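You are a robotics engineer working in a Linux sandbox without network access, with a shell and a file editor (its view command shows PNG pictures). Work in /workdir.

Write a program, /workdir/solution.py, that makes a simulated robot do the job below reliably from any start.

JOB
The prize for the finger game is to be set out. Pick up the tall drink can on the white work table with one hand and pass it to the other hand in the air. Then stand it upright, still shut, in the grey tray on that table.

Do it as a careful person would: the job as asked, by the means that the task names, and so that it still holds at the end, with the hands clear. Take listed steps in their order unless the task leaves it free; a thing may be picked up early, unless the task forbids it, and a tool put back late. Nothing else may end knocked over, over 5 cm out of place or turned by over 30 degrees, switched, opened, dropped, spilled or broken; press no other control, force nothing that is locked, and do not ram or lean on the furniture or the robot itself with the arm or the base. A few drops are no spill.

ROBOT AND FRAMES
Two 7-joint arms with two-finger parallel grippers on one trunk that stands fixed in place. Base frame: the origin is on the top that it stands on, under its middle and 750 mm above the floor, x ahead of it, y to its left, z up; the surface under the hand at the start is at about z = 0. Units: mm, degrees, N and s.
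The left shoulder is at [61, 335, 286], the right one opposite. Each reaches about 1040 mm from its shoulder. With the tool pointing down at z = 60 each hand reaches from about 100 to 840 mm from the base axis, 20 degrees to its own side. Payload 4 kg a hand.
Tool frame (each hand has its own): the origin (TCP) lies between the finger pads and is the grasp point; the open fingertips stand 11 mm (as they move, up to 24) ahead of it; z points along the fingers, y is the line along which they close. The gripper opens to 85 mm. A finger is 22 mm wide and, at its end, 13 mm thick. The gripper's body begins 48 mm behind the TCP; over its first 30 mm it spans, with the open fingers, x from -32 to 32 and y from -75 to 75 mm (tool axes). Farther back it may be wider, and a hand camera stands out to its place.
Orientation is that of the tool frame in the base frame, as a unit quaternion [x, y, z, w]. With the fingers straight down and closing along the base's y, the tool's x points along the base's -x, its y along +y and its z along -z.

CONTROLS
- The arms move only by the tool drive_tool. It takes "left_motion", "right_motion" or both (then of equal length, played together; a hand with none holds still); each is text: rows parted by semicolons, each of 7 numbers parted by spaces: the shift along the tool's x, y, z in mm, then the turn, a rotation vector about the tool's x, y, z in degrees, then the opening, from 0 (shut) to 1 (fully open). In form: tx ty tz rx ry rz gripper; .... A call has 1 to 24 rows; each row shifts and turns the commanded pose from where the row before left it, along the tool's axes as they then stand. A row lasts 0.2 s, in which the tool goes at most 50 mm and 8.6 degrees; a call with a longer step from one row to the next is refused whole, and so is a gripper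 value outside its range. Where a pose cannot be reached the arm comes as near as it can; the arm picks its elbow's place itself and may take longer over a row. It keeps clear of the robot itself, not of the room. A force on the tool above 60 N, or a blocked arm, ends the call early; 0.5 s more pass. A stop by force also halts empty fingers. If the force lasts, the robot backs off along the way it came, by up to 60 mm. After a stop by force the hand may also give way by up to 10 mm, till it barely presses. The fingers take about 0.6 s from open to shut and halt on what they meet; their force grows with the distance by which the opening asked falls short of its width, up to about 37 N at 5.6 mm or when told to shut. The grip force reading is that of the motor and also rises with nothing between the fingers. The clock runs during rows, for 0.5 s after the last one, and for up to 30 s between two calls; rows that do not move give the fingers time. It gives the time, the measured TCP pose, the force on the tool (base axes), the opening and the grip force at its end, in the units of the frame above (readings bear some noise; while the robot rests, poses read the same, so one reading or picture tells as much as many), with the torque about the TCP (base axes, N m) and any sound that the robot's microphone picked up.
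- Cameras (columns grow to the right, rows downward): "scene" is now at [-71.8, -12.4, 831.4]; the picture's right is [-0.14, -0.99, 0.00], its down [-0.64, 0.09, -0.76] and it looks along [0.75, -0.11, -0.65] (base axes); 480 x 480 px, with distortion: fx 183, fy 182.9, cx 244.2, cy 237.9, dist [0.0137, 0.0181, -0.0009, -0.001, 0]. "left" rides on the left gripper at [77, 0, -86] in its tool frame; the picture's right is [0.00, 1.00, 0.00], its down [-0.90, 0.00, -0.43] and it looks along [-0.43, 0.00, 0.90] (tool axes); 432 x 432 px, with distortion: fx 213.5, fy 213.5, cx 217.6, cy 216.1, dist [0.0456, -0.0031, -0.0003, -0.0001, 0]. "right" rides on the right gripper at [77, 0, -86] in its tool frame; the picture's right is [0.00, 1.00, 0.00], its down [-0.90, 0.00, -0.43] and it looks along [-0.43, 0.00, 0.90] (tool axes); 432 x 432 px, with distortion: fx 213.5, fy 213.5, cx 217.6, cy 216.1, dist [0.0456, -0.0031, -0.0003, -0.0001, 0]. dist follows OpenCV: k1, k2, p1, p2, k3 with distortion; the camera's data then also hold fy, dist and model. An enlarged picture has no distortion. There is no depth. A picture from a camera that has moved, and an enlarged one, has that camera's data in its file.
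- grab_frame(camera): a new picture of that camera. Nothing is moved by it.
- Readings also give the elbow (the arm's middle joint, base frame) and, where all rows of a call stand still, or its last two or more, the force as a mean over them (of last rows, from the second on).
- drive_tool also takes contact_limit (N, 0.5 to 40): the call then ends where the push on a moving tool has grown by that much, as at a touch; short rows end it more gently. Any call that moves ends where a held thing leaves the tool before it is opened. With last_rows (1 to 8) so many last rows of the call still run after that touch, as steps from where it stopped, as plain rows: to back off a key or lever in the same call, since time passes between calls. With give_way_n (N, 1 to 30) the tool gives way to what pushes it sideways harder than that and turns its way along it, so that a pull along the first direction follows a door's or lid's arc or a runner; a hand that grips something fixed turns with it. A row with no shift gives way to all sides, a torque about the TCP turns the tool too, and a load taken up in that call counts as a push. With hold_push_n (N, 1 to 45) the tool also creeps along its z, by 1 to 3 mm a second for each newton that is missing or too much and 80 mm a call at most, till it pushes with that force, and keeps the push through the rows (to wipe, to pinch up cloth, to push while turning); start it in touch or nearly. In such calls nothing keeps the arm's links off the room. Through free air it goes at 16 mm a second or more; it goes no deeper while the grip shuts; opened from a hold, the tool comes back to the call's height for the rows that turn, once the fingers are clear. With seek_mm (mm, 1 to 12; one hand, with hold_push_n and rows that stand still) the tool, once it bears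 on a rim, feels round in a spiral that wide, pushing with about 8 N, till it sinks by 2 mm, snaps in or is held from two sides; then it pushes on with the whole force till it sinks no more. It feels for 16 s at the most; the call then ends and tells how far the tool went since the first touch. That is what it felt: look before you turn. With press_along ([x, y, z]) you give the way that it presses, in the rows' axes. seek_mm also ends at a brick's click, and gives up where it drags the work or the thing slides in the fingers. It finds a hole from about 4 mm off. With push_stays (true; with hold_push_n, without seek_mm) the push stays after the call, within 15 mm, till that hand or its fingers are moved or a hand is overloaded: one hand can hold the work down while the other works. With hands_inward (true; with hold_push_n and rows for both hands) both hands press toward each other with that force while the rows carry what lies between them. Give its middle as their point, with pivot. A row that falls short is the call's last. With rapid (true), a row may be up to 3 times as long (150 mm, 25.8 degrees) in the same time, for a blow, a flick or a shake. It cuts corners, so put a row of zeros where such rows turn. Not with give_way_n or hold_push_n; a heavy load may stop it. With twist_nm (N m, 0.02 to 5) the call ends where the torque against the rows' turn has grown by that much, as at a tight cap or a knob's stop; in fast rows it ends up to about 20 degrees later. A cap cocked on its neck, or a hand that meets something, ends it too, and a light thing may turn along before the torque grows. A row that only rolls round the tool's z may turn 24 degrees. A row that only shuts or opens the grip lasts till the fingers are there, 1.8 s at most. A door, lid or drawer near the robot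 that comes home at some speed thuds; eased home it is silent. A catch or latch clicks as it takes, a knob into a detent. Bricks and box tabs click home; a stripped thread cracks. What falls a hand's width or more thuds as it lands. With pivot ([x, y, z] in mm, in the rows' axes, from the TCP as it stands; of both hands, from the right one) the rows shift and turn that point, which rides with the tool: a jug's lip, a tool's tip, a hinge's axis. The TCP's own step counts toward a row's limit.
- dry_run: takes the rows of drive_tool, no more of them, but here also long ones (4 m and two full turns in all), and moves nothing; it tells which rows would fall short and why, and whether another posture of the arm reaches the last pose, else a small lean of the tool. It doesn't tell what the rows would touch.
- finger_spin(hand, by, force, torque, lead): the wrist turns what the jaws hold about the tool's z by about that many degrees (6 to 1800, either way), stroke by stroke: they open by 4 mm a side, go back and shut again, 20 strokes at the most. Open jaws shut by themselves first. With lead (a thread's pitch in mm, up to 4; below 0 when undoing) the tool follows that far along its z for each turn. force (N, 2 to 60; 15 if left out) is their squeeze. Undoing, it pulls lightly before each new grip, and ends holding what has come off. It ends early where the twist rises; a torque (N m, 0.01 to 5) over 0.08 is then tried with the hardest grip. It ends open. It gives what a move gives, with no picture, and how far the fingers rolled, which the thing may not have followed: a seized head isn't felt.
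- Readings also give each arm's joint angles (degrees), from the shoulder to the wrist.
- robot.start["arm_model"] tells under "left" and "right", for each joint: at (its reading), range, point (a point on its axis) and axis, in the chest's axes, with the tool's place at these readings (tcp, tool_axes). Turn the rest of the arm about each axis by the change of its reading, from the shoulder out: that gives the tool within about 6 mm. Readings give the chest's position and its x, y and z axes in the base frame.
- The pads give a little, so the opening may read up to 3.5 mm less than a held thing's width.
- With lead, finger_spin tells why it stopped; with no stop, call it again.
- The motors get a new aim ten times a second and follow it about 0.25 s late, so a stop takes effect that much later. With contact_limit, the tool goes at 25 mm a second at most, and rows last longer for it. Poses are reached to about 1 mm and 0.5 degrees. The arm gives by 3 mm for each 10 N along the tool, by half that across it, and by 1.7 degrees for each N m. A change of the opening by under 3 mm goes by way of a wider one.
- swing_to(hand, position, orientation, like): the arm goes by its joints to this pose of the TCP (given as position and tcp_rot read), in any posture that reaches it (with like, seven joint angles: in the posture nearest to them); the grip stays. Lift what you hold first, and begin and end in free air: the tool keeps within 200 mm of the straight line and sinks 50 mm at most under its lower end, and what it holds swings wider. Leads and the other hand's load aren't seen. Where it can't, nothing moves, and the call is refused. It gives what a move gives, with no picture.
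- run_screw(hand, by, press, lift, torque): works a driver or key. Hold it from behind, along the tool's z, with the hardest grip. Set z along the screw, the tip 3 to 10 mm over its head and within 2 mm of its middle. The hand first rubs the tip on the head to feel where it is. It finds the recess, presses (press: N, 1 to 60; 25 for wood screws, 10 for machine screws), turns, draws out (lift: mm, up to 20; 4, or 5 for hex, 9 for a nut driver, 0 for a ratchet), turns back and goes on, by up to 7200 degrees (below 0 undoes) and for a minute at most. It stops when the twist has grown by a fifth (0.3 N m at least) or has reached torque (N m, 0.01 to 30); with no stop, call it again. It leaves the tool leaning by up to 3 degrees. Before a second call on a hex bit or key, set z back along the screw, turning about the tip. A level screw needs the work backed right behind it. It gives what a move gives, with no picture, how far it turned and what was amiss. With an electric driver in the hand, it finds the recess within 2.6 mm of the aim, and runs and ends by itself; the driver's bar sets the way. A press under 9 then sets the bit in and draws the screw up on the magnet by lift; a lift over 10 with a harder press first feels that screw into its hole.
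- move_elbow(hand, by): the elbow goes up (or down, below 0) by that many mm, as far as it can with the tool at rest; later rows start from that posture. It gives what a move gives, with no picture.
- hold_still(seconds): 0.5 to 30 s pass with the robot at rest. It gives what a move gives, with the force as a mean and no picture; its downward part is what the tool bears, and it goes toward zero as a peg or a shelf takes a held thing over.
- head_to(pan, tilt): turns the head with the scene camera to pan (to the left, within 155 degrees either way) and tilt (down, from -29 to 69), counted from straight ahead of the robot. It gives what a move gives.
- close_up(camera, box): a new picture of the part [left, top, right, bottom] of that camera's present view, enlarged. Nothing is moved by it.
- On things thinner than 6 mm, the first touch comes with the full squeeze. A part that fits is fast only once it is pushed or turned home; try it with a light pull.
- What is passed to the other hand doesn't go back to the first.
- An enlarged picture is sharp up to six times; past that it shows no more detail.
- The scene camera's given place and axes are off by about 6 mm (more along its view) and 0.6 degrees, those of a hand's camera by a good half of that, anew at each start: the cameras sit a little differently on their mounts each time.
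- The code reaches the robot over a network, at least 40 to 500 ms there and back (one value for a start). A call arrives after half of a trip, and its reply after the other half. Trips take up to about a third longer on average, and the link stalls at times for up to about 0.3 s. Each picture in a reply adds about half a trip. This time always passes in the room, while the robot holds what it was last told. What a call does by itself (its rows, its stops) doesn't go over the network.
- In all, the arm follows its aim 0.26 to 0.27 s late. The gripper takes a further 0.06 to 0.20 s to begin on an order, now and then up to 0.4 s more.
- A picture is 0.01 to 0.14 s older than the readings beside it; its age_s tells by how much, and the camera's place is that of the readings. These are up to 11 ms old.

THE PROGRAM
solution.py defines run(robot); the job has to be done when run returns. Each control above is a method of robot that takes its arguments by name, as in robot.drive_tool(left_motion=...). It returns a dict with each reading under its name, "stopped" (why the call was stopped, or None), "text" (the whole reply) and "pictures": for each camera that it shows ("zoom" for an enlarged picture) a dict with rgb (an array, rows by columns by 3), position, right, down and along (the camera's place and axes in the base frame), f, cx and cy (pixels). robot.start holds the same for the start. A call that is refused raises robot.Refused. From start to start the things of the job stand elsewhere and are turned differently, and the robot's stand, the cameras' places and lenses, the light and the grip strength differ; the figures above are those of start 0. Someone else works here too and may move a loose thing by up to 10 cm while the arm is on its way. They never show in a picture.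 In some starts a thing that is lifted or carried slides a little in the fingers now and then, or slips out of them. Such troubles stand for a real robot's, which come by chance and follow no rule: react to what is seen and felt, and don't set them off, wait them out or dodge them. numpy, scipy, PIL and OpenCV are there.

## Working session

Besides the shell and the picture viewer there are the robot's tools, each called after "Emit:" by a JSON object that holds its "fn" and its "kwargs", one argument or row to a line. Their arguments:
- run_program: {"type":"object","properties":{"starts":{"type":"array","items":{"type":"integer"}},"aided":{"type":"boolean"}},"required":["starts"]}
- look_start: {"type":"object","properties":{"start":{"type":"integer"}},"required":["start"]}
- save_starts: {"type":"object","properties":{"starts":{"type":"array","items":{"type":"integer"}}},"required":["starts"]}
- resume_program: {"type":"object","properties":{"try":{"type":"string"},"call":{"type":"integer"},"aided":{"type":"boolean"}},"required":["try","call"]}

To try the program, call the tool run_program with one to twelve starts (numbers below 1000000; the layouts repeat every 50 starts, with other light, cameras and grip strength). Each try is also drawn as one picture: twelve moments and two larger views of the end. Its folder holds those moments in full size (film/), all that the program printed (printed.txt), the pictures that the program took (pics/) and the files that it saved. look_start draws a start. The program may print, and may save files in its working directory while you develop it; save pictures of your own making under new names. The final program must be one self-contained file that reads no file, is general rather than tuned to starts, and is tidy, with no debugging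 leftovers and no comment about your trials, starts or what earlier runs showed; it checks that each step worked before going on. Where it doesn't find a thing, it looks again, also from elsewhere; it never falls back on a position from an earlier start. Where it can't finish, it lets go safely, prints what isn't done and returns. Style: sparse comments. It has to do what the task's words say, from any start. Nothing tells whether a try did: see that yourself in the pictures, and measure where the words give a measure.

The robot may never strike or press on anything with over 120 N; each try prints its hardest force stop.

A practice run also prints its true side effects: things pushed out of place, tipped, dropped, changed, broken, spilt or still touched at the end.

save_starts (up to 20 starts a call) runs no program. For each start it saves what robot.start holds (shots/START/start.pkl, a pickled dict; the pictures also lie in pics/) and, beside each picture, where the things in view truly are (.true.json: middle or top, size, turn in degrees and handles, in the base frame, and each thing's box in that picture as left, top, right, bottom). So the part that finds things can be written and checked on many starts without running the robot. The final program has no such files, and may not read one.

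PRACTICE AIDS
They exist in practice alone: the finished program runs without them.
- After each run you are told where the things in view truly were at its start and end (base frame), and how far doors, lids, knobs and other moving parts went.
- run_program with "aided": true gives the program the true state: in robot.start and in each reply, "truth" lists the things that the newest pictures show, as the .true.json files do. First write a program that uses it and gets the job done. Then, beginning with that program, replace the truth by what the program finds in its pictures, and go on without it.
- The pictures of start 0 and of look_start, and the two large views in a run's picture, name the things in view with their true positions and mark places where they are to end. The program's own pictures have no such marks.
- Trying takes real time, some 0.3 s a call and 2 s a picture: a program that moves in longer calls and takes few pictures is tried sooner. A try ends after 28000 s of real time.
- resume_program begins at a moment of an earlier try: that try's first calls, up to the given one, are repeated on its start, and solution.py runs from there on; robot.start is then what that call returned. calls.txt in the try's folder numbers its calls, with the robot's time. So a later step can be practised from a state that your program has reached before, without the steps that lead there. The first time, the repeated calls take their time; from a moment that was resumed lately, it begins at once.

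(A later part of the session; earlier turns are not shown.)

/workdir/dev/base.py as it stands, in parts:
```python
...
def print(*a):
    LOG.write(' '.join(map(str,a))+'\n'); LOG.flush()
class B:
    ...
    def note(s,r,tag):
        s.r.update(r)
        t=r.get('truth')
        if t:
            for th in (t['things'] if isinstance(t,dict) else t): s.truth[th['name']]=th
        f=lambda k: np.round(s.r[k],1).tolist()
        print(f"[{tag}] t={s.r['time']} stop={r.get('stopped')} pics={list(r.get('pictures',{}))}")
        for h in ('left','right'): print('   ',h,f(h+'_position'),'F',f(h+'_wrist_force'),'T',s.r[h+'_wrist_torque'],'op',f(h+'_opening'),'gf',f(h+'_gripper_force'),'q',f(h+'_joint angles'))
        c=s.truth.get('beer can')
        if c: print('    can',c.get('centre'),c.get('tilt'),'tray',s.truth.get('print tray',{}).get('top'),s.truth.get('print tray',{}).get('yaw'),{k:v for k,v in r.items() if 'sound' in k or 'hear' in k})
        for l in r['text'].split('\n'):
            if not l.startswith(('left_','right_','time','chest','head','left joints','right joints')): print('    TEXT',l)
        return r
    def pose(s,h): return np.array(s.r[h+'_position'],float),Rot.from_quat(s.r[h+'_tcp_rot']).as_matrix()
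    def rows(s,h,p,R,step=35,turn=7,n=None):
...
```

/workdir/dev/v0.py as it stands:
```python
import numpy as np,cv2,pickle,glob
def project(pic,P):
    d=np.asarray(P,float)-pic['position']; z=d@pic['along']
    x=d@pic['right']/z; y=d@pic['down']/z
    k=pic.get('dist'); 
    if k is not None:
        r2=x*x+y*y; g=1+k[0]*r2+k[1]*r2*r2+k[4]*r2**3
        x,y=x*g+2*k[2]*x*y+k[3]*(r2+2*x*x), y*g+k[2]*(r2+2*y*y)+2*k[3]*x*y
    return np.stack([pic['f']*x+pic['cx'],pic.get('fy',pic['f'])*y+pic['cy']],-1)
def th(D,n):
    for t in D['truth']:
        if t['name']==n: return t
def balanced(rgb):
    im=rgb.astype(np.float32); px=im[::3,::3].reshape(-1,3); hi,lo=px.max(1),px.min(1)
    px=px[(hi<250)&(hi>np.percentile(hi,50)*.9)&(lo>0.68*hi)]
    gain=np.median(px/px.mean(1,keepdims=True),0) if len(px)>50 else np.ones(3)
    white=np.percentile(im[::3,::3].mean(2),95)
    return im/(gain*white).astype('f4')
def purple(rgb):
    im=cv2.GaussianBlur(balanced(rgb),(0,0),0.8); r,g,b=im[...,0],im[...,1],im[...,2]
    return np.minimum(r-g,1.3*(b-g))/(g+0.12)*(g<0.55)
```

View /workdir/pics/pur.png

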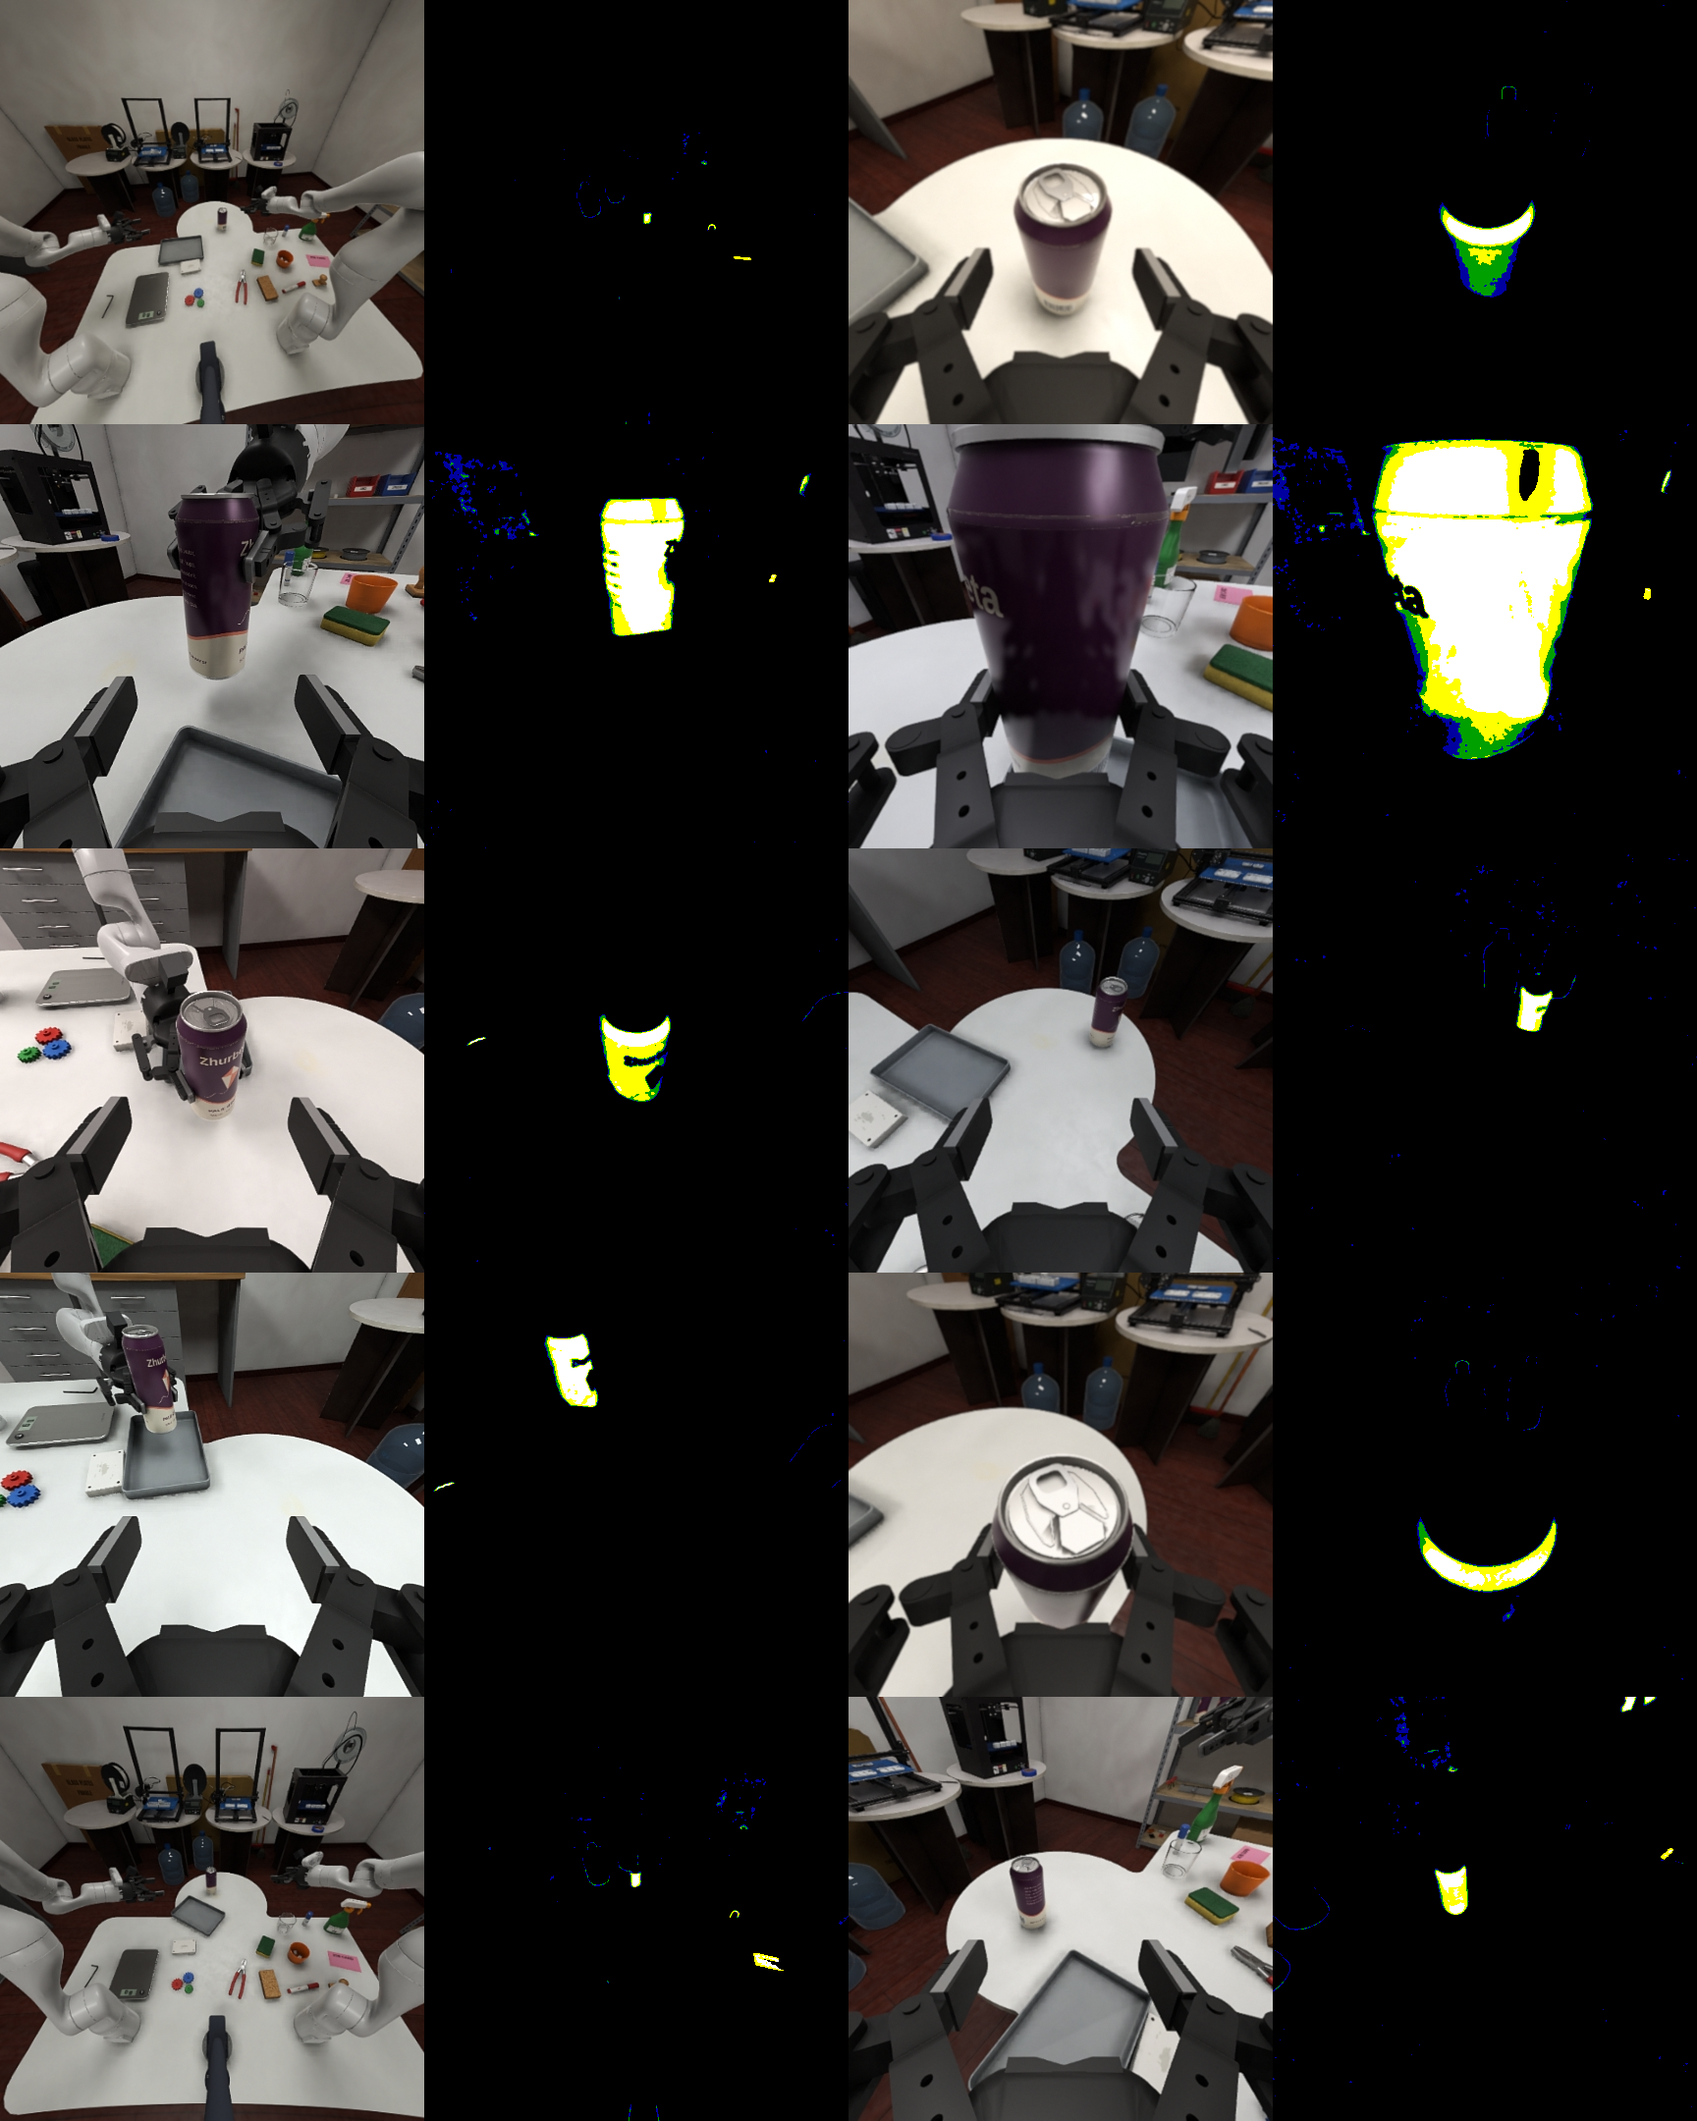

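```bash
cd /workdir/dev; python3 - <<'E'
from v0 import *
import json
tiles=[]
for d,f in [('006_start1','a_scene'),('006_start1','a_left'),('006_start3','a_scene'),('006_start14','a_left'),('006_start20','l_scene'),('006_start18','a_right'),('006_start7','m_right'),('006_start24','m_scene'),('006_start16','a_scene'),('006_start23','l_right')]:
    D=pickle.load(open(f'../runs/{d}/{f}.pkl','rb')); pic=D['pic']; t=th(D,'print tray')
    Y,X=np.meshgrid(np.arange(500,-350,-2.),np.arange(950,100,-2.))
    im=balanced(pic['rgb']); P=np.stack([X,Y,0*X+20],-1); uv=project(pic,P).astype('f4')
    uv[((P-pic['position'])@pic['along'])<50]=-1
    b=cv2.remap(im,uv[...,0],uv[...,1],cv2.INTER_LINEAR); s=cv2.GaussianBlur(b,(0,0),1.5)
    blue=(s[...,2]-s[...,0])/(s.mean(2)+.05)
    v=np.clip(b*220,0,255).astype('u1')
    a=np.radians(t['yaw']); u=np.array([np.cos(a),np.sin(a)]); w=np.array([-u[1],u[0]])
    for i in (1,-1):
        for j in (1,-1):
            q=t['top'][:2]+i*122*u+j*77*w; cv2.circle(v,(int((500-q[1])/2),int((950-q[0])/2)),1,(255,0,0),-1)
    i,j=int((950-t['top'][0])/2),int((500-t['top'][1])/2); print(d,f,np.median(b[i-25:i+25,j-25:j+25].reshape(-1,3),0))
    tiles+=[v,cv2.applyColorMap(np.clip(128+blue*800,0,255).astype('u1'),cv2.COLORMAP_JET)[...,::-1]]
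cv2.imwrite('../pics/tr.png',np.vstack([np.hstack(tiles[i:i+4]) for i in range(0,20,4)])[...,::-1])
E
```

```text
006_start1 a_scene [0.7003476  0.7197979  0.74307597]
006_start1 a_left [0.64171773 0.65709865 0.6769371 ]
006_start3 a_scene [0.5838332  0.60364956 0.6249739 ]
006_start14 a_left [0.6462184 0.6652519 0.6864474]Traceback (most recent call last):
  File "<stdin>", line 12, in <module>
TypeError: 'NoneType' object is not subscriptable
```

View /workdir/pics/tr.png

```text
The path /workdir/pics/tr.png does not exist. Please provide a valid path.
```

```bash
cd /workdir/dev; python3 - <<'E'
from v0 import *
import json
tiles=[]
for d,f in [('006_start1','a_scene'),('006_start1','a_left'),('006_start3','a_scene'),('006_start14','a_left'),('006_start20','l_scene'),('006_start18','a_right'),('006_start7','m_right'),('006_start24','m_scene'),('006_start16','a_scene'),('006_start23','l_right')]:
    D=pickle.load(open(f'../runs/{d}/{f}.pkl','rb')); pic=D['pic']; t=th(pickle.load(open(f'../runs/{d}/a_left.pkl','rb')),'print tray')
    Y,X=np.meshgrid(np.arange(500,-350,-2.),np.arange(900,150,-2.))
    im=balanced(pic['rgb']); P=np.stack([X,Y,0*X+20],-1); uv=project(pic,P).astype('f4')
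    uv[((P-pic['position'])@pic['along'])<50]=-1
    b=cv2.remap(im,uv[...,0],uv[...,1],cv2.INTER_LINEAR); s=cv2.GaussianBlur(b,(0,0),1.5)
    blue=(s[...,2]-s[...,0])/(s.mean(2)+.05)
    v=np.clip(b*220,0,255).astype('u1')
    a=np.radians(t['yaw']); u=np.array([np.cos(a),np.sin(a)]); w=np.array([-u[1],u[0]])
    for i in (1,-1):
        for j in (1,-1):
            q=t['top'][:2]+i*122*u+j*77*w; cv2.circle(v,(int((500-q[1])/2),int((900-q[0])/2)),1,(255,0,0),-1)
    tiles+=[v,cv2.applyColorMap(np.clip(128+blue*800,0,255).astype('u1'),cv2.COLORMAP_JET)[...,::-1]]
cv2.imwrite('../pics/tr.png',np.vstack([np.hstack(tiles[i:i+4]) for i in range(0,20,4)])[...,::-1])
E
```

```text
(no output)
```

View /workdir/pics/tr.png

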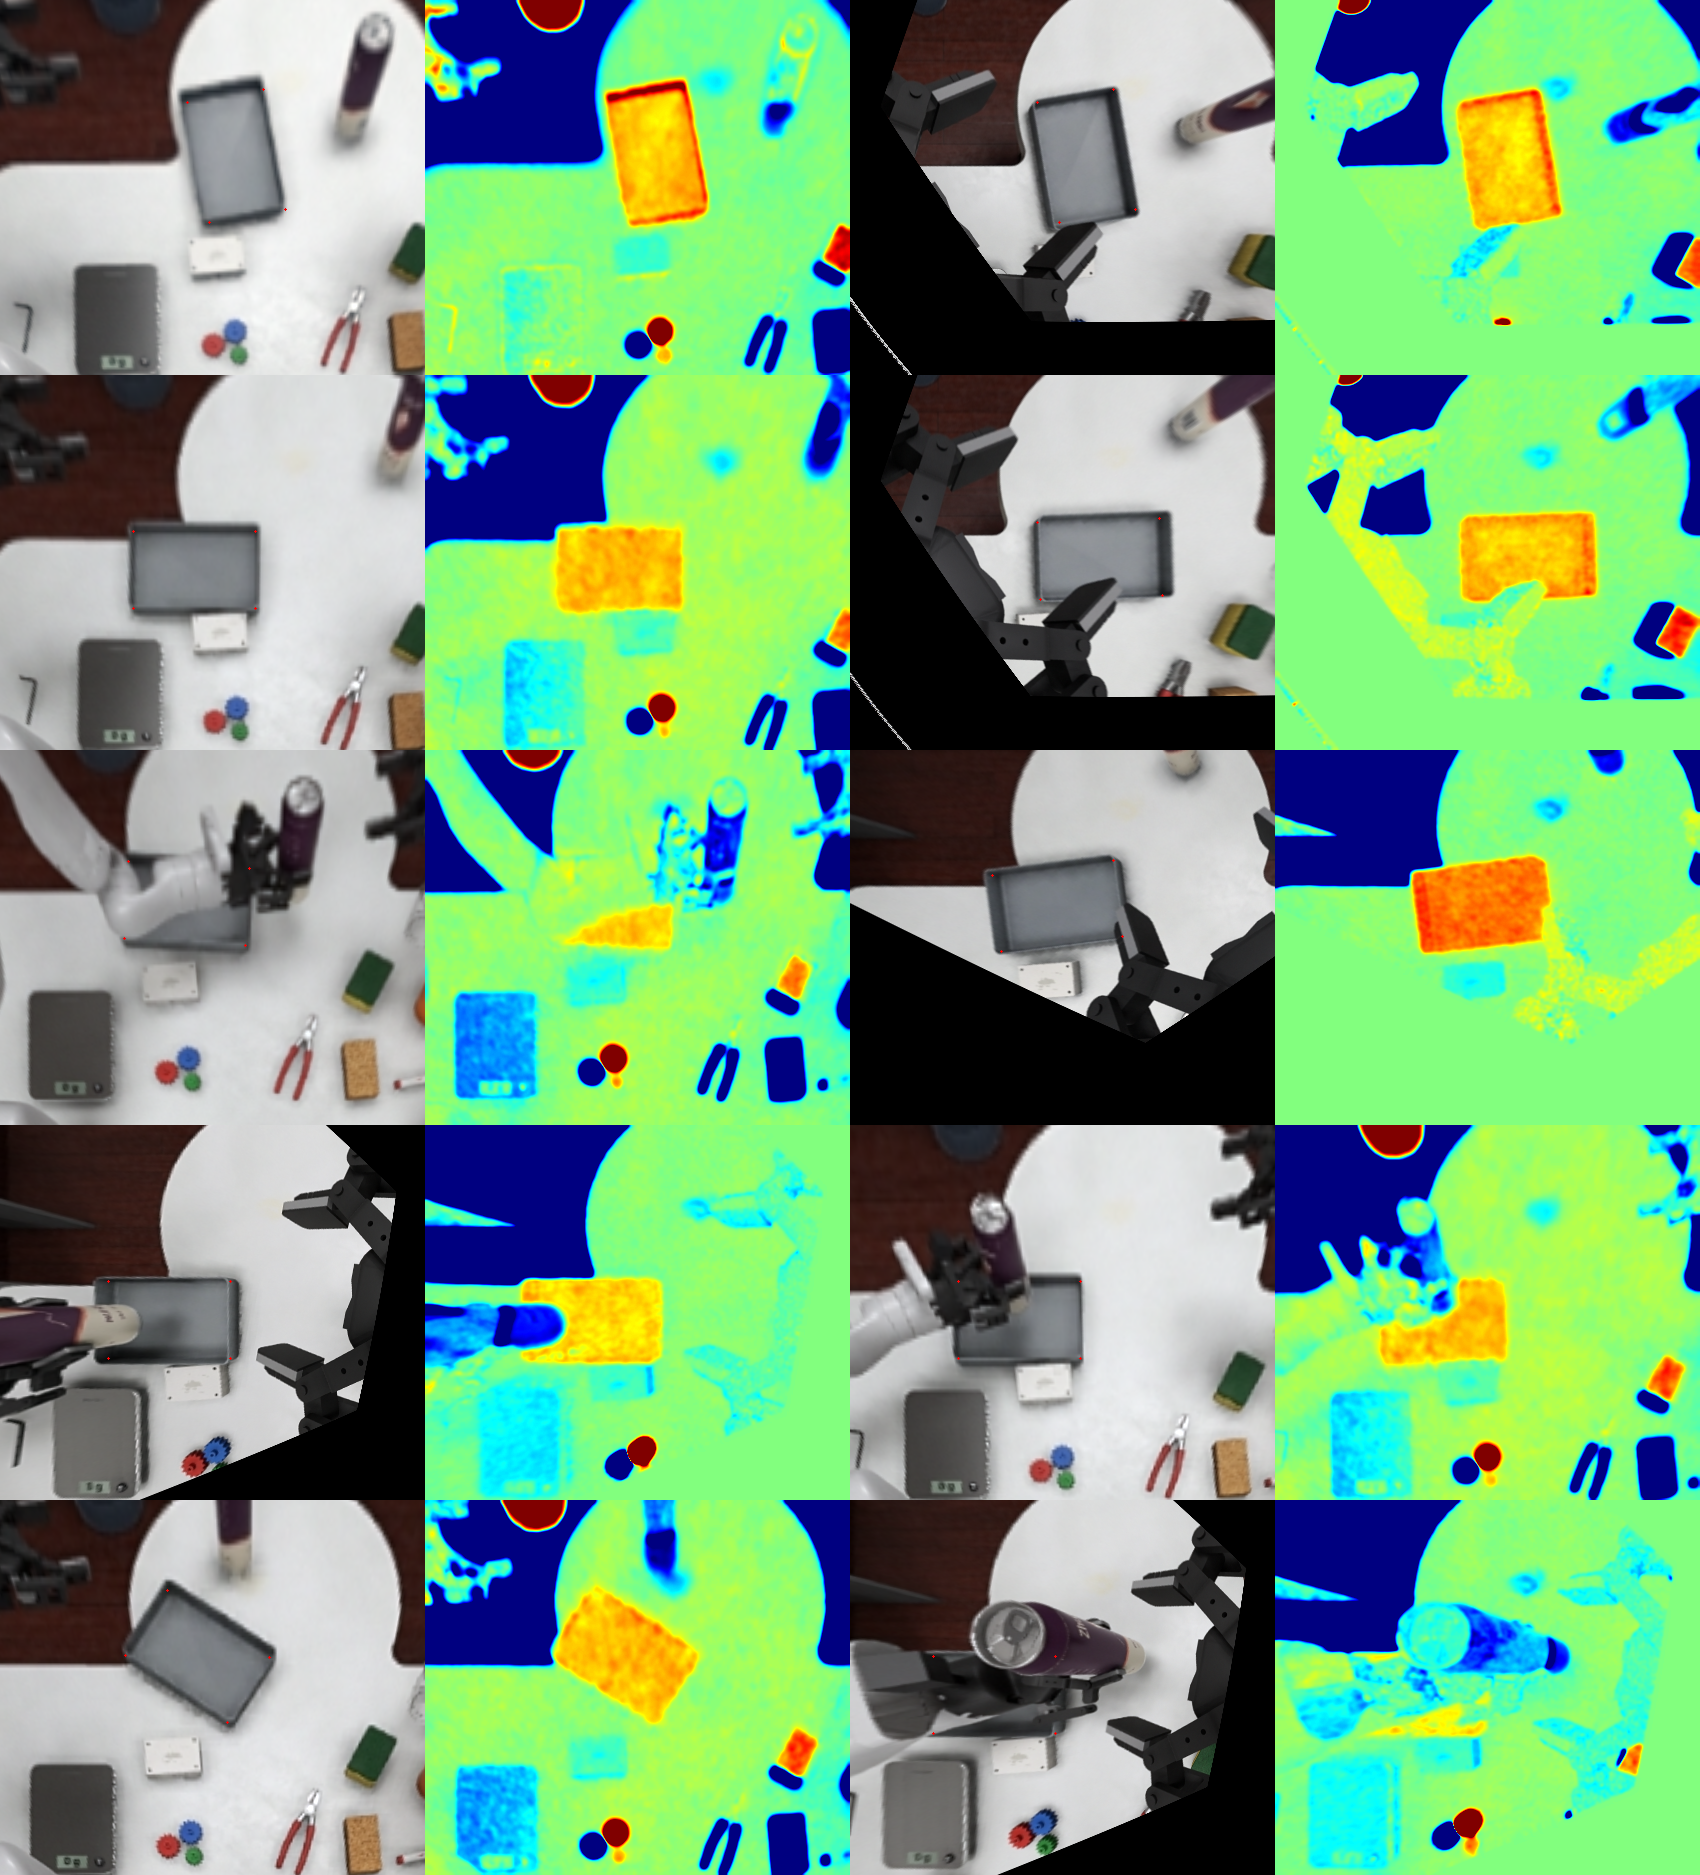

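```bash
cd /workdir/dev; cat > vision.py <<'E'
"""Pick up the drink can, pass it from the right hand to the left, and stand it in the grey tray."""
from collections import namedtuple

import cv2
import numpy as np
from scipy.optimize import least_squares
from scipy.spatial.transform import Rotation

UP = np.array([0.0, 0.0, 1.0])

# The can (mm); heights count from its foot.
CAN_RADIUS, CAN_HEIGHT, RIM_RADIUS = 33.0, 168.0, 28.0
BAND_TOP, SHOULDER, RIM = 48.0, 150.0, 165.0
# The tray (mm), outside.
TRAY_SIZE, TRAY_HEIGHT, TRAY_FLOOR = np.array([252.0, 162.0]), 28.0, 4.0
# The plan view of the work table: its corners and the size of a cell (mm).
PLAN_LOW, PLAN_HIGH, CELL = np.array([180.0, -520.0]), np.array([1060.0, 560.0]), 4.0


def unit(v):
    return v / max(np.linalg.norm(v), 1e-9)


def across(axis):
    """Two unit vectors square to the axis and to each other."""
    a = unit(np.cross(axis, [1.0, 0, 0] if abs(axis[0]) < 0.8 else [0, 1.0, 0]))
    return a, np.cross(axis, a)


def level(degrees):
    return np.array([np.cos(np.radians(degrees)), np.sin(np.radians(degrees)), 0.0])


def bearing(v):
    return np.degrees(np.arctan2(v[1], v[0]))


class Can(namedtuple("Can", "middle axis")):
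    def at(self, height):
        return self.middle + np.multiply.outer(np.asarray(height) - CAN_HEIGHT / 2, self.axis)

    def height_of(self, point):
        return (point - self.middle) @ self.axis + CAN_HEIGHT / 2

    @property
    def tilt(self):
        return np.degrees(np.arccos(np.clip(self.axis[2], -1, 1)))

    @property
    def lowest(self):
        ends = self.at([0, CAN_HEIGHT])[:, 2]
        return ends.min() - RIM_RADIUS * np.sin(np.radians(self.tilt))


class Tray(namedtuple("Tray", "middle yaw")):
    def depth_of(self, xy):
        """How far points lie inside the rim; below 0 outside."""
        offset = np.asarray(xy)[..., :2] - self.middle
        local = np.stack([offset @ level(self.yaw)[:2], offset @ level(self.yaw + 90)[:2]], -1)
        beyond = np.abs(local) - TRAY_SIZE / 2
        return -np.linalg.norm(np.maximum(beyond, 0), axis=-1) - np.minimum(beyond.max(-1), 0)


class View:
    """A picture, its camera, and the balls (centre, radius) that may hide the table in it."""

    def __init__(self, picture, error, balls=()):
        self.pic, self.error, self.balls = picture, error, balls
        self.eye = np.asarray(picture["position"], float)
        self.axes = np.array([picture["right"], picture["down"], picture["along"]], float)
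        self.focus = np.array([picture["f"], picture.get("fy", picture["f"])], float)
        self.centre = np.array([picture["cx"], picture["cy"]], float)
        dist = picture.get("dist")
        self.dist = np.zeros(5) if dist is None else np.asarray(dist, float)
        self.colour = self.balance(picture["rgb"])
        self.shape = self.colour.shape[:2]
        r, g, b = cv2.split(cv2.GaussianBlur(self.colour, (0, 0), 0.9))
        purple = np.minimum(r - g, 1.3 * (b - g)) / (g + 0.12)
        faint = cv2.morphologyEx(np.uint8((purple > 0.07) & (g < 0.55)), cv2.MORPH_OPEN, np.ones((3, 3)))
        count, self.labels = cv2.connectedComponents(faint)
        self.areas = np.bincount(self.labels.ravel(), minlength=count)
        strong = np.bincount(self.labels[(purple > 0.14) & (g < 0.3)], minlength=count)
        self.areas[strong < 0.15 * self.areas] = 0
        self.areas[0] = 0
        self.purple = self.areas[self.labels] > 0

    @staticmethod
    def balance(rgb):
        """Scale the colours so that the table is about (1, 1, 1)."""
        image = np.float32(rgb)
        pixels = image[::3, ::3].reshape(-1, 3)
        high, low = pixels.max(1), pixels.min(1)
        white = np.percentile(pixels.mean(1), 95)
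        plain = pixels[(high < 250) & (high > 0.6 * white) & (low > 0.68 * high)]
        cast = np.median(plain / plain.mean(1, keepdims=True), 0) if len(plain) > 50 else np.ones(3)
        return image / np.float32(cast * max(white, 1.0))

    def depth(self, points):
        return (points - self.eye) @ self.axes[2]

    def project(self, points):
        local = (points - self.eye) @ self.axes.T
        flat = np.clip(local[..., :2] / np.maximum(local[..., 2:], 1.0), -2.5, 2.5)
        r2 = (flat ** 2).sum(-1, keepdims=True)
        return flat * (1 + self.dist[0] * r2 + self.dist[1] * r2 ** 2) * self.focus + self.centre

    def sees(self, points):
        pixels = self.project(points)
        inside = (pixels > 1).all(-1) & (pixels < np.array(self.shape[::-1]) - 2).all(-1)
        return inside & (self.depth(points) > 10)

    def on_plane(self, pixel, z):
        seen = flat = (pixel - self.centre) / self.focus
        for _ in range(6):
            flat = seen / (1 + self.dist[0] * (flat @ flat) + self.dist[1] * (flat @ flat) ** 2)
        ray = np.append(flat, 1.0) @ self.axes
        return self.eye + ray * (z - self.eye[2]) / min(ray[2], -1e-3)

    def sample(self, image, points):
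        pixels = np.float32(self.project(points))
        return cv2.remap(np.float32(image), pixels[..., 0], pixels[..., 1], cv2.INTER_LINEAR)

    def overlap(self, can):
        """How well the can's purple part would match the purple in the picture, from 0 to 1."""
        if not self.sees(can.at([60, 105, 150])).any():
            return None
        a, b = across(can.axis)
        turns = np.linspace(0, 2 * np.pi, 20, endpoint=False)[:, None]
        ring = np.cos(turns) * a + np.sin(turns) * b
        drawn = np.zeros(self.shape, np.uint8)

        def paint(rings, value):
            points = np.vstack([can.at(height) + radius * ring for height, radius in rings])
            cv2.fillConvexPoly(drawn, cv2.convexHull(np.int32(self.project(points) * 8)), value, shift=3)

        paint([(BAND_TOP, CAN_RADIUS), (SHOULDER, CAN_RADIUS), (RIM, RIM_RADIUS)], 1)
        if can.height_of(self.eye) > RIM:
            paint([(RIM, RIM_RADIUS), (CAN_HEIGHT, RIM_RADIUS)], 0)
        elif can.height_of(self.eye) < BAND_TOP:
            paint([(0, CAN_RADIUS), (BAND_TOP, CAN_RADIUS)], 0)
        covered = self.labels[drawn > 0]
        common = np.count_nonzero(self.areas[covered])
        return common / max(len(covered) + self.areas[np.unique(covered)].sum() - common, 1)

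    def plan(self, z):
        """The picture as seen from above on a level plane, and the cells that it truly shows."""
        points = np.dstack([plan_cells(), np.full(plan_cells().shape[:2], z)])
        shown = self.sees(points)
        rays = points - self.eye
        lengths = np.linalg.norm(rays, axis=-1)
        for centre, radius in self.balls:
            offset = centre - self.eye
            along = np.clip(rays @ offset / lengths, 0, lengths)
            shown &= offset @ offset - along ** 2 > radius ** 2
        return self.sample(cv2.GaussianBlur(self.colour, (0, 0), 1.0), points), shown


def plan_cells():
    x, y = (np.arange(low, high, CELL) for low, high in zip(PLAN_LOW, PLAN_HIGH))
    return np.dstack(np.meshgrid(x, y, indexing="ij"))


def match(views, can):
    scores = [score for score in (view.overlap(can) for view in views) if score is not None]
    return np.mean(scores) if scores else 0.0


def outline(can, eye):
    """Points on the edge of the can's purple part as seen from eye.

    Gives the points, their tangents, the outward ways, and how far off each may be (mm)."""
    rise = can.height_of(eye)
    toward = eye - can.at(rise)
    distance = max(np.linalg.norm(toward), CAN_RADIUS + 1)
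    front = unit(toward)
    side = np.cross(can.axis, front)
    taper = (CAN_RADIUS - RIM_RADIUS + 1) / (RIM - SHOULDER)
    rows = []

    def radial(angle):
        return np.cos(angle) * front + np.sin(angle) * side

    for sign in (1, -1):
        out = radial(sign * np.arccos(CAN_RADIUS / distance))
        for height in np.linspace(62, SHOULDER - 2, 14):
            # Seen at a glancing angle the wall mirrors the table and loses its colour.
            if abs(rise - height) < 1.3 * distance:
                rows.append((can.at(height) + CAN_RADIUS * out, can.axis, out, 1.0))
        for height in np.linspace(SHOULDER + 2, RIM - 4, 4):
            radius = CAN_RADIUS - taper * (height - SHOULDER)
            cosine = (radius - (rise - height) * taper) / distance
            if abs(cosine) < 0.7:
                out = radial(sign * np.arccos(cosine))
                rows.append((can.at(height) + radius * out, can.axis - taper * out, out, 1.0))
    for angle in np.radians(np.linspace(-60, 60, 13)):
        out, tangent = radial(angle), radial(angle + np.pi / 2)
        if rise > SHOULDER - distance:
            rows.append((can.at(RIM) + RIM_RADIUS * out, tangent, can.axis - taper * out, 1.0))
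        if abs(angle) < 0.8 and abs(rise - BAND_TOP) < 1.3 * distance:
            rows.append((can.at(BAND_TOP) + CAN_RADIUS * out, tangent, -can.axis, 20.0))
    return [np.array(column) for column in zip(*rows)] if rows else None


def find_edges(view, can, reach):
    """Pair the outline with the outermost purple within reach (mm) of it in the picture."""
    model = outline(can, view.eye)
    if model is None:
        return None
    points, tangents, outward, spread = model
    pixels = view.project(points)
    normals = (view.project(points + tangents) - pixels)[:, ::-1] * [1, -1]
    normals /= np.maximum(np.linalg.norm(normals, axis=1, keepdims=True), 1e-9)
    normals *= np.sign(((view.project(points + outward) - pixels) * normals).sum(1))[:, None]
    scale = view.focus[0] / np.maximum(view.depth(points), 10)
    spans = np.maximum(np.maximum(reach, 0.8 * spread) * scale, 3.0)
    probes = pixels[:, None] + (np.linspace(-1, 1, 81) * spans[:, None])[..., None] * normals[:, None]
    hits = cv2.remap(np.float32(view.purple), *np.float32(probes).transpose(2, 0, 1), cv2.INTER_LINEAR) > 0.5
    last = 80 - np.argmax(hits[:, ::-1], axis=1)
    edges = probes[np.arange(len(last)), last]
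    framed = (edges > 2).all(1) & (edges < np.array(view.shape[::-1]) - 3).all(1)
    good = hits.any(1) & (last < 80) & framed & view.sees(points)
    return points[good], normals[good], edges[good], scale[good], spread[good]


def fit_can(views, guess, prior):
    """Fit the can to the views' edges, with prior(can) as further residuals.

    Each camera may be a little off, and blur may swell the purple. Gives the can and the
    largest share of the outline that one view confirms."""
    a, b = across(guess.axis)
    state = np.zeros(5 + 4 * len(views))

    def can_of(x):
        return Can(guess.middle + x[:3], unit(guess.axis + 0.01 * (x[3] * a + x[4] * b)))

    def misses(x, pairs):
        now = can_of(x)
        turn = np.cross(before.axis, now.axis)
        for (points, normals, edges, scale, spread), view, own in zip(pairs, views, x[5:].reshape(-1, 4)):
            moved = points + now.middle - before.middle + np.cross(turn, points - before.middle)
            moved += own[:3] - shifts[views.index(view)]
            off = ((view.project(moved) - edges) * normals).sum(1) + own[3] * (spread < 2)
            yield off / np.hypot(spread * scale * 0.5, 1.0)

    def residuals(x, pairs, soft):
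        edge = np.concatenate(list(misses(x, pairs)))
        edge = soft * np.sign(edge) * np.sqrt(np.log1p((edge / soft) ** 2))
        cameras = x[5:].reshape(-1, 4) / [[view.error] * 3 + [1.2] for view in views]
        return np.concatenate([0.6 * edge, cameras.ravel(), prior(can_of(x))])

    nothing = (np.zeros((0, 3)), np.zeros((0, 2)), np.zeros((0, 2)), np.zeros(0), np.zeros(0))
    for reach, soft in ((28, 8.0), (20, 5.0), (12, 3.0), (7, 2.0), (5, 1.5)):
        before, shifts = can_of(state), state[5:].reshape(-1, 4)[:, :3].copy()
        pairs = [find_edges(view, Can(before.middle + shift, before.axis), reach) or nothing
                 for view, shift in zip(views, shifts)]
        state = least_squares(residuals, state, args=(pairs, soft), max_nfev=12).x
    shares = [np.count_nonzero((np.abs(off) < 2) & (pair[4] < 2)) / 45
              for off, pair in zip(misses(state, pairs), pairs)]
    return can_of(state), max(shares)


def standing(can):
    return np.append(can.axis[:2] / 0.002, (can.middle[2] - CAN_HEIGHT / 2 - 1) / 1.0)


def lying(can):
    return [can.axis[2] / 0.1, (can.lowest - CAN_RADIUS + RIM_RADIUS - 2) / 3]


def find_can(views):
    """The can at rest on the table, standing or lying, or None."""
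    guesses = {standing: [], lying: []}
    for view in views:
        for label in np.argsort(-view.areas)[:3]:
            if view.areas[label] < 20:
                continue
            pixel = np.argwhere(view.labels == label).mean(0)[::-1]
            for z in (95, 110, 125):
                guesses[standing].append(Can(view.on_plane(pixel, z) * [1, 1, 0] + UP * CAN_HEIGHT / 2, UP))
            for yaw in range(0, 360, 20):
                guesses[lying].append(Can(view.on_plane(pixel, 40) - 6 * UP - 20 * level(yaw), level(yaw)))
    best, best_score = None, 0.35
    for prior, handicap in ((standing, 0.0), (lying, 0.06)):
        near = [can for can in guesses[prior] if (can.middle[:2] > PLAN_LOW).all() and (can.middle[:2] < PLAN_HIGH).all()]
        if not near or best_score > 0.72:
            continue
        guess = max(near, key=lambda can: match(views, can))
        ways = [guess] if prior is standing else [guess, Can(guess.middle + 40 * guess.axis, -guess.axis)]
        for way in ways:
            can, share = fit_can(views, way, prior)
            score = (match(views, can) + min(share, 1)) / 2 - handicap
            if prior is lying:
                score += 0.1 * band_seen(views, can) - 0.1
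            if share > 0.35 and score > best_score:
                best, best_score = can, score
    return best


def band_seen(views, can):
    """Whether the cream band shows where this can would have it, from 0 to 1."""
    warmth = [0.0]
    for view in views:
        toward = unit(view.eye - can.at(can.height_of(view.eye)))
        points = can.at(np.linspace(10, 45, 8)) + CAN_RADIUS * toward
        if view.sees(points).all():
            r, _, b = view.sample(view.colour, points[None])[0].T
            warmth.append(np.mean((r > 1.08 * b) & (b > 0.25)))
    return max(warmth)


def find_held_can(views, tcp, tool, last):
    """The can between the pads of the hand at (tcp, tool), given where it was last, or None."""
    closing = tool[:, 1]
    grip = last.height_of(tcp)

    def prior(can):
        offset = can.at(can.height_of(tcp)) - tcp
        return [offset @ closing / 1.0, can.axis @ closing / 0.025, offset @ np.cross(closing, can.axis) / 7,
                (can.height_of(tcp) - grip) / 40, np.cross(can.axis, last.axis) @ closing / 0.25]

    guesses = []
    for swing in (0, -8, 8, -16, 16, -24, 24):
        turn = Rotation.from_rotvec(np.radians(swing) * closing)
        for slide in (0, 12, 24, 36, 50, 65, 80):
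            axis = turn.apply(last.axis)
            can = Can(tcp + turn.apply(last.middle - tcp) - slide * axis, axis)
            guesses.append((match(views, can) - 0.001 * abs(swing) - 0.0003 * slide, can))
    can, share = fit_can(views, max(guesses, key=lambda guess: guess[0])[1], prior)
    return can if share > 0.25 else None


def find_tray(views):
    """The tray, by its cool grey and its size, or None."""
    grey = other = np.zeros(plan_cells().shape[:2], np.float32)
    for view in views:
        colour, shown = view.plan(TRAY_HEIGHT / 2)
        r, g, b = cv2.split(cv2.GaussianBlur(colour, (0, 0), 0.8))
        light = (r + g + b) / 3
        cool = (b - r) / (light + 0.05)
        like = (cool > 0.028) & (cool < 0.2) & (light > 0.24) & (light < 0.92) & (np.abs(2 * g - r - b) < 0.1 * light)
        grey = grey + (shown & like)
        other = other + (shown & ~like & ((light > 0.7) | (cool < -0.15)))
    known = np.float32(grey + other > 0)
    grey, other = grey / np.maximum(grey + other, 1), other / np.maximum(grey + other, 1)
    evidence = np.float32(grey - other)
    half = np.arange(-160, 161, CELL)
    window = np.dstack(np.meshgrid(half, half, indexing="ij"))

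    def best_place(yaw):
        kernel = np.clip(Tray(np.zeros(2), yaw).depth_of(window) / CELL + 1, 0, 1)
        scores = cv2.filter2D(evidence, -1, np.float32(kernel), borderType=cv2.BORDER_CONSTANT)
        top = scores.max()
        places = plan_cells()[scores >= top - 0.02 * abs(top)]
        return top, Tray(places.mean(0), yaw), np.ptp(places, axis=0).max()

    rough = max((best_place(yaw) for yaw in range(0, 180, 6)), key=lambda fit: fit[0])[1]
    _, tray, play = max((best_place(rough.yaw + turn) for turn in range(-4, 5)), key=lambda fit: fit[0])
    depth = tray.depth_of(plan_cells())
    inside, around = depth > 6, (depth < -14) & (depth > -40)
    filled = grey[inside].sum()
    sure = (filled > 0.4 * inside.sum() and filled > 0.8 * known[inside].sum()
            and grey[around].mean() < 0.2 and play < 36)
    return tray if sure else None


def clearance(view):
    """For each cell of the plan, how far it is to anything but bare table (mm)."""
    colour, shown = view.plan(0.0)
    bare = shown & (colour.min(-1) > 0.72) & (np.ptp(colour, axis=-1) < 0.15)
    return cv2.distanceTransform(np.uint8(np.pad(bare, 1)), cv2.DIST_L2, 5)[1:-1, 1:-1] * CELL


def arm_balls(readings, hand):
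    """Balls that cover a hand, what it may hold, and its forearm."""
    tcp = np.array(readings[hand + "_position"], float)
    tool = Rotation.from_quat(readings[hand + "_tcp_rot"]).as_matrix()
    wrist = tcp - 310 * tool[:, 2]
    balls = [(tcp - back * tool[:, 2], 75 if back < 120 else 58) for back in range(30, 311, 35)]
    balls.append((tcp + tool @ [70, 0, -100], 60))
    return balls + [(point, 62) for point in np.linspace(wrist, readings[hand + "_elbow"], 9)]
E
cat > t1.py <<'E'
from vision import *
from v0 import th
import pickle,glob,time
np.set_printoptions(precision=1,suppress=True,linewidth=200)
def load(d,f):
    D=pickle.load(open(f'{d}/{f}.pkl','rb')); cam=f.split('_')[-1]
    balls=sum((arm_balls(D['r'],h) for h in ('left','right') if h!=cam),[])
    return View(D['pic'],8 if cam=='scene' else 2.5,balls),D
def pose(D,h): return np.array(D['r'][h+'_position']),Rotation.from_quat(D['r'][h+'_tcp_rot']).as_matrix()
if __name__=='__main__':
  for d in sorted(glob.glob('../runs/006_*'))+['../runs/004_start0']:
    t0=time.time()
    V=[load(d,'a_'+c) for c in ('scene','left','right')]; c=np.array(th(V[0][1],'beer can')['centre']); t=th(V[1][1],'print tray')
    o=[d[8:]]
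    for vs in (V,V[:1]):
        can=find_can([v for v,_ in vs]); o+=['all',None if can is None else (can.middle-c,round(can.tilt))]
    for f in 'bcd':
        v,D=load(d,f+'_right'); can,sh=fit_can([v],Can(c+[6,-6,0],UP),standing); o+=[f,(can.middle-c)[:2],round(sh,2),round(v.overlap(can),2)]
    print(*o,round(time.time()-t0,1))
    o=['    tray']
    for fs in (['a_scene','a_left','a_right'],['a_scene'],['l_scene','l_right'],['m_scene','m_right'],['m_scene'],['n_scene','n_right','n_left']):
        try: tr=find_tray([load(d,f)[0] for f in fs])
        except FileNotFoundError: continue
        o+=[fs[0][0]+str(len(fs)),None if tr is None else (tr.middle-t['top'][:2],(tr.yaw-t['yaw']+90)%180-90)]
    print(*o)
E
python3 t1.py | sed 's/array//g'
```

```text
006_start1 all (([-3.5,  3.2,  1.1]), 0) all (([ 23.4,   4.9, -46.2]), 88) b [-1.1  3.8] 0.33 0.76 c [1.5 5.6] 0.76 0.84 d [-0.8  3.2] 0.44 0.79 1.4
    tray a3 (([-2.4,  8.2]), -1.0) a1 (([12., 10.]), 0.0) l2 (([-8., -1.]), -3.0) m2 (([-8.9,  2.3]), 0.0) m1 (([-6.3,  5.6]), -2.0) n3 (([-3.4,  8.4]), -1.0)
006_start14 all (([ 6. , -0.6,  1.6]), 0) all (([-13. ,  -0.9,   1. ]), 0) b [7.1 2.6] 0.38 0.84 c [9.7 3.4] 0.78 0.92 d [6.5 1.7] 0.44 0.84 1.3
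    tray a3 (([-3.6, -1.5]), 2.0) a1 (([-13.6,  -3.2]), 0.0) l2 (([-23.,  -3.]), 0.0) m2 (([-10.7,  -4.3]), 0.0) m1 (([-24. ,  -5.1]), 1.0) n3 (([-3.7, -0.7]), 1.0)
006_start16 all (([0.9, 1.3, 2. ]), 0) all (([20.5, -3.5,  1. ]), 0) b [-1.8  4.4] 0.33 0.7 c [-0.8  6. ] 0.64 0.77 d [-2.3  4. ] 0.47 0.65 1.6
    tray a3 (([ 1.2, -2.1]), 1.0) a1 (([ 9.9, -5.2]), 0.0) l2 None m2 (([ 1.3, -6.1]), 2.0) m1 (([ 1. , -8.2]), 3.0) n3 (([-2.8, -5.4]), 5.0)
006_start18 all (([0.6, 1.4, 1.4]), 0) all (([9.3, 2.9, 1. ]), 0) b [0.8 1.9] 0.33 0.69 c [1.6 1.3] 0.62 0.74 d [1.6 1.7] 0.44 0.67 1.0
    tray a3 (([2.7, 3.2]), -2.0) a1 (([10.3,  4.7]), 0.0) l2 None m2 (([-4.5, -1.5]), 0.0) m1 (([-0.7, -0.3]), 0.0) n3 (([-0.9,  2.3]), 0.0)
006_start2 all (([3. , 1.5, 1.6]), 0) all (([ 23.1,   6.9, -41.2]), 85) b [4.7 3.5] 0.33 0.74 c [7.4 6.4] 0.82 0.84 d [5.3 3.6] 0.47 0.78 1.8
    tray a3 (([3.1, 8.6]), 2.0) a1 (([ 7.6, 11.7]), 5.0)
006_start20 all (([1.5, 3.9, 2. ]), 0) all (([ 23.7,   3.6, -40.7]), 84) b [-1.3  3. ] 0.29 0.72 c [-0.7  4. ] 0.67 0.78 d [-1.5  1.6] 0.44 0.72 1.3
    tray a3 (([0.5, 3.3]), 1.0) a1 (([6. , 3.3]), 0.0) l2 None m2 (([-2.5, -0.5]), -1.0) m1 (([1.9, 2. ]), 1.0) n3 (([0.6, 0. ]), -2.0)
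006_start23 all (([ 5.7, -3.6,  1.7]), 0) all (([ 26. ,  -1. , -42.5]), 86) b [4.4 3.9] 0.38 0.71 c [5.8 5.6] 0.78 0.76 d [5.2 5.4] 0.49 0.71 1.9
    tray a3 (([9.7, 2.5]), 2.0) a1 (([13.2,  3. ]), 3.0) l2 (([2.8, 5. ]), 1.0) m2 (([ 2., -1.]), 3.0) m1 (([ 8.3, -2.4]), 4.0) n3 (([2.7, 0.3]), 2.0)
006_start24 all (([-0.2,  0.6,  1.5]), 0) all (([ 10.6,   5.9, -45.1]), 87) b [0.2 0.9] 0.31 0.7 c [2.7 2.1] 0.67 0.75 d [2.7 1.8] 0.42 0.7 2.5
    tray a3 (([2. , 3.8]), 1.0) a1 (([4.5, 4.8]), 2.0) l2 (([-4.8,  5.8]), 3.0) m2 (([-1.3,  2.3]), 2.0) m1 (([0.3, 3.6]), 4.0) n3 (([-0.4,  2.2]), 1.0)
006_start3 all (([-0.7,  2.2,  1.6]), 0) all (([ 15.4, -23.2, -43.2]), 86) b [-0.3  3.7] 0.33 0.68 c [2.1 4.2] 0.67 0.75 d [2.2 4.5] 0.42 0.69 1.3
    tray a3 (([1.6, 3.5]), 1.0) a1 (([6.4, 2.3]), 2.0) l2 (([-5.6,  2.3]), 1.0) m2 (([-2.4, -0.3]), 1.0) m1 (([ 2.8, -0.6]), 2.0) n3 (([-2.4,  2.3]), 1.0)
006_start7 all (([4.2, 1.6, 1.2]), 0) all (([-8.9, 10.1,  1. ]), 0) b [3.3 1.8] 0.33 0.7 c [5.8 3.1] 0.73 0.8 d [3.4 2.2] 0.47 0.72 1.6
    tray a3 (([2. , 5.8]), 1.0) a1 (([2., 7.]), 3.0) l2 (([-7.,  6.]), 1.0) m2 (([-2.7,  3.7]), 2.0) m1 (([-1.5,  3.5]), 3.0) n3 (([-2.,  3.]), 2.0)
004_start0 all (([0.3, 1.7, 0.6]), 0) all (([ -1.9,   4.2, -48.6]), 90) b [ 0.3 -1. ] 0.27 0.51 c [3.8 1. ] 0.47 0.68 d [3.5 1.9] 0.36 0.45 3.0
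    tray a3 (([-2.,  3.]), 1.0) a1 (([-10. ,   3.9]), 2.0) l2 None
```

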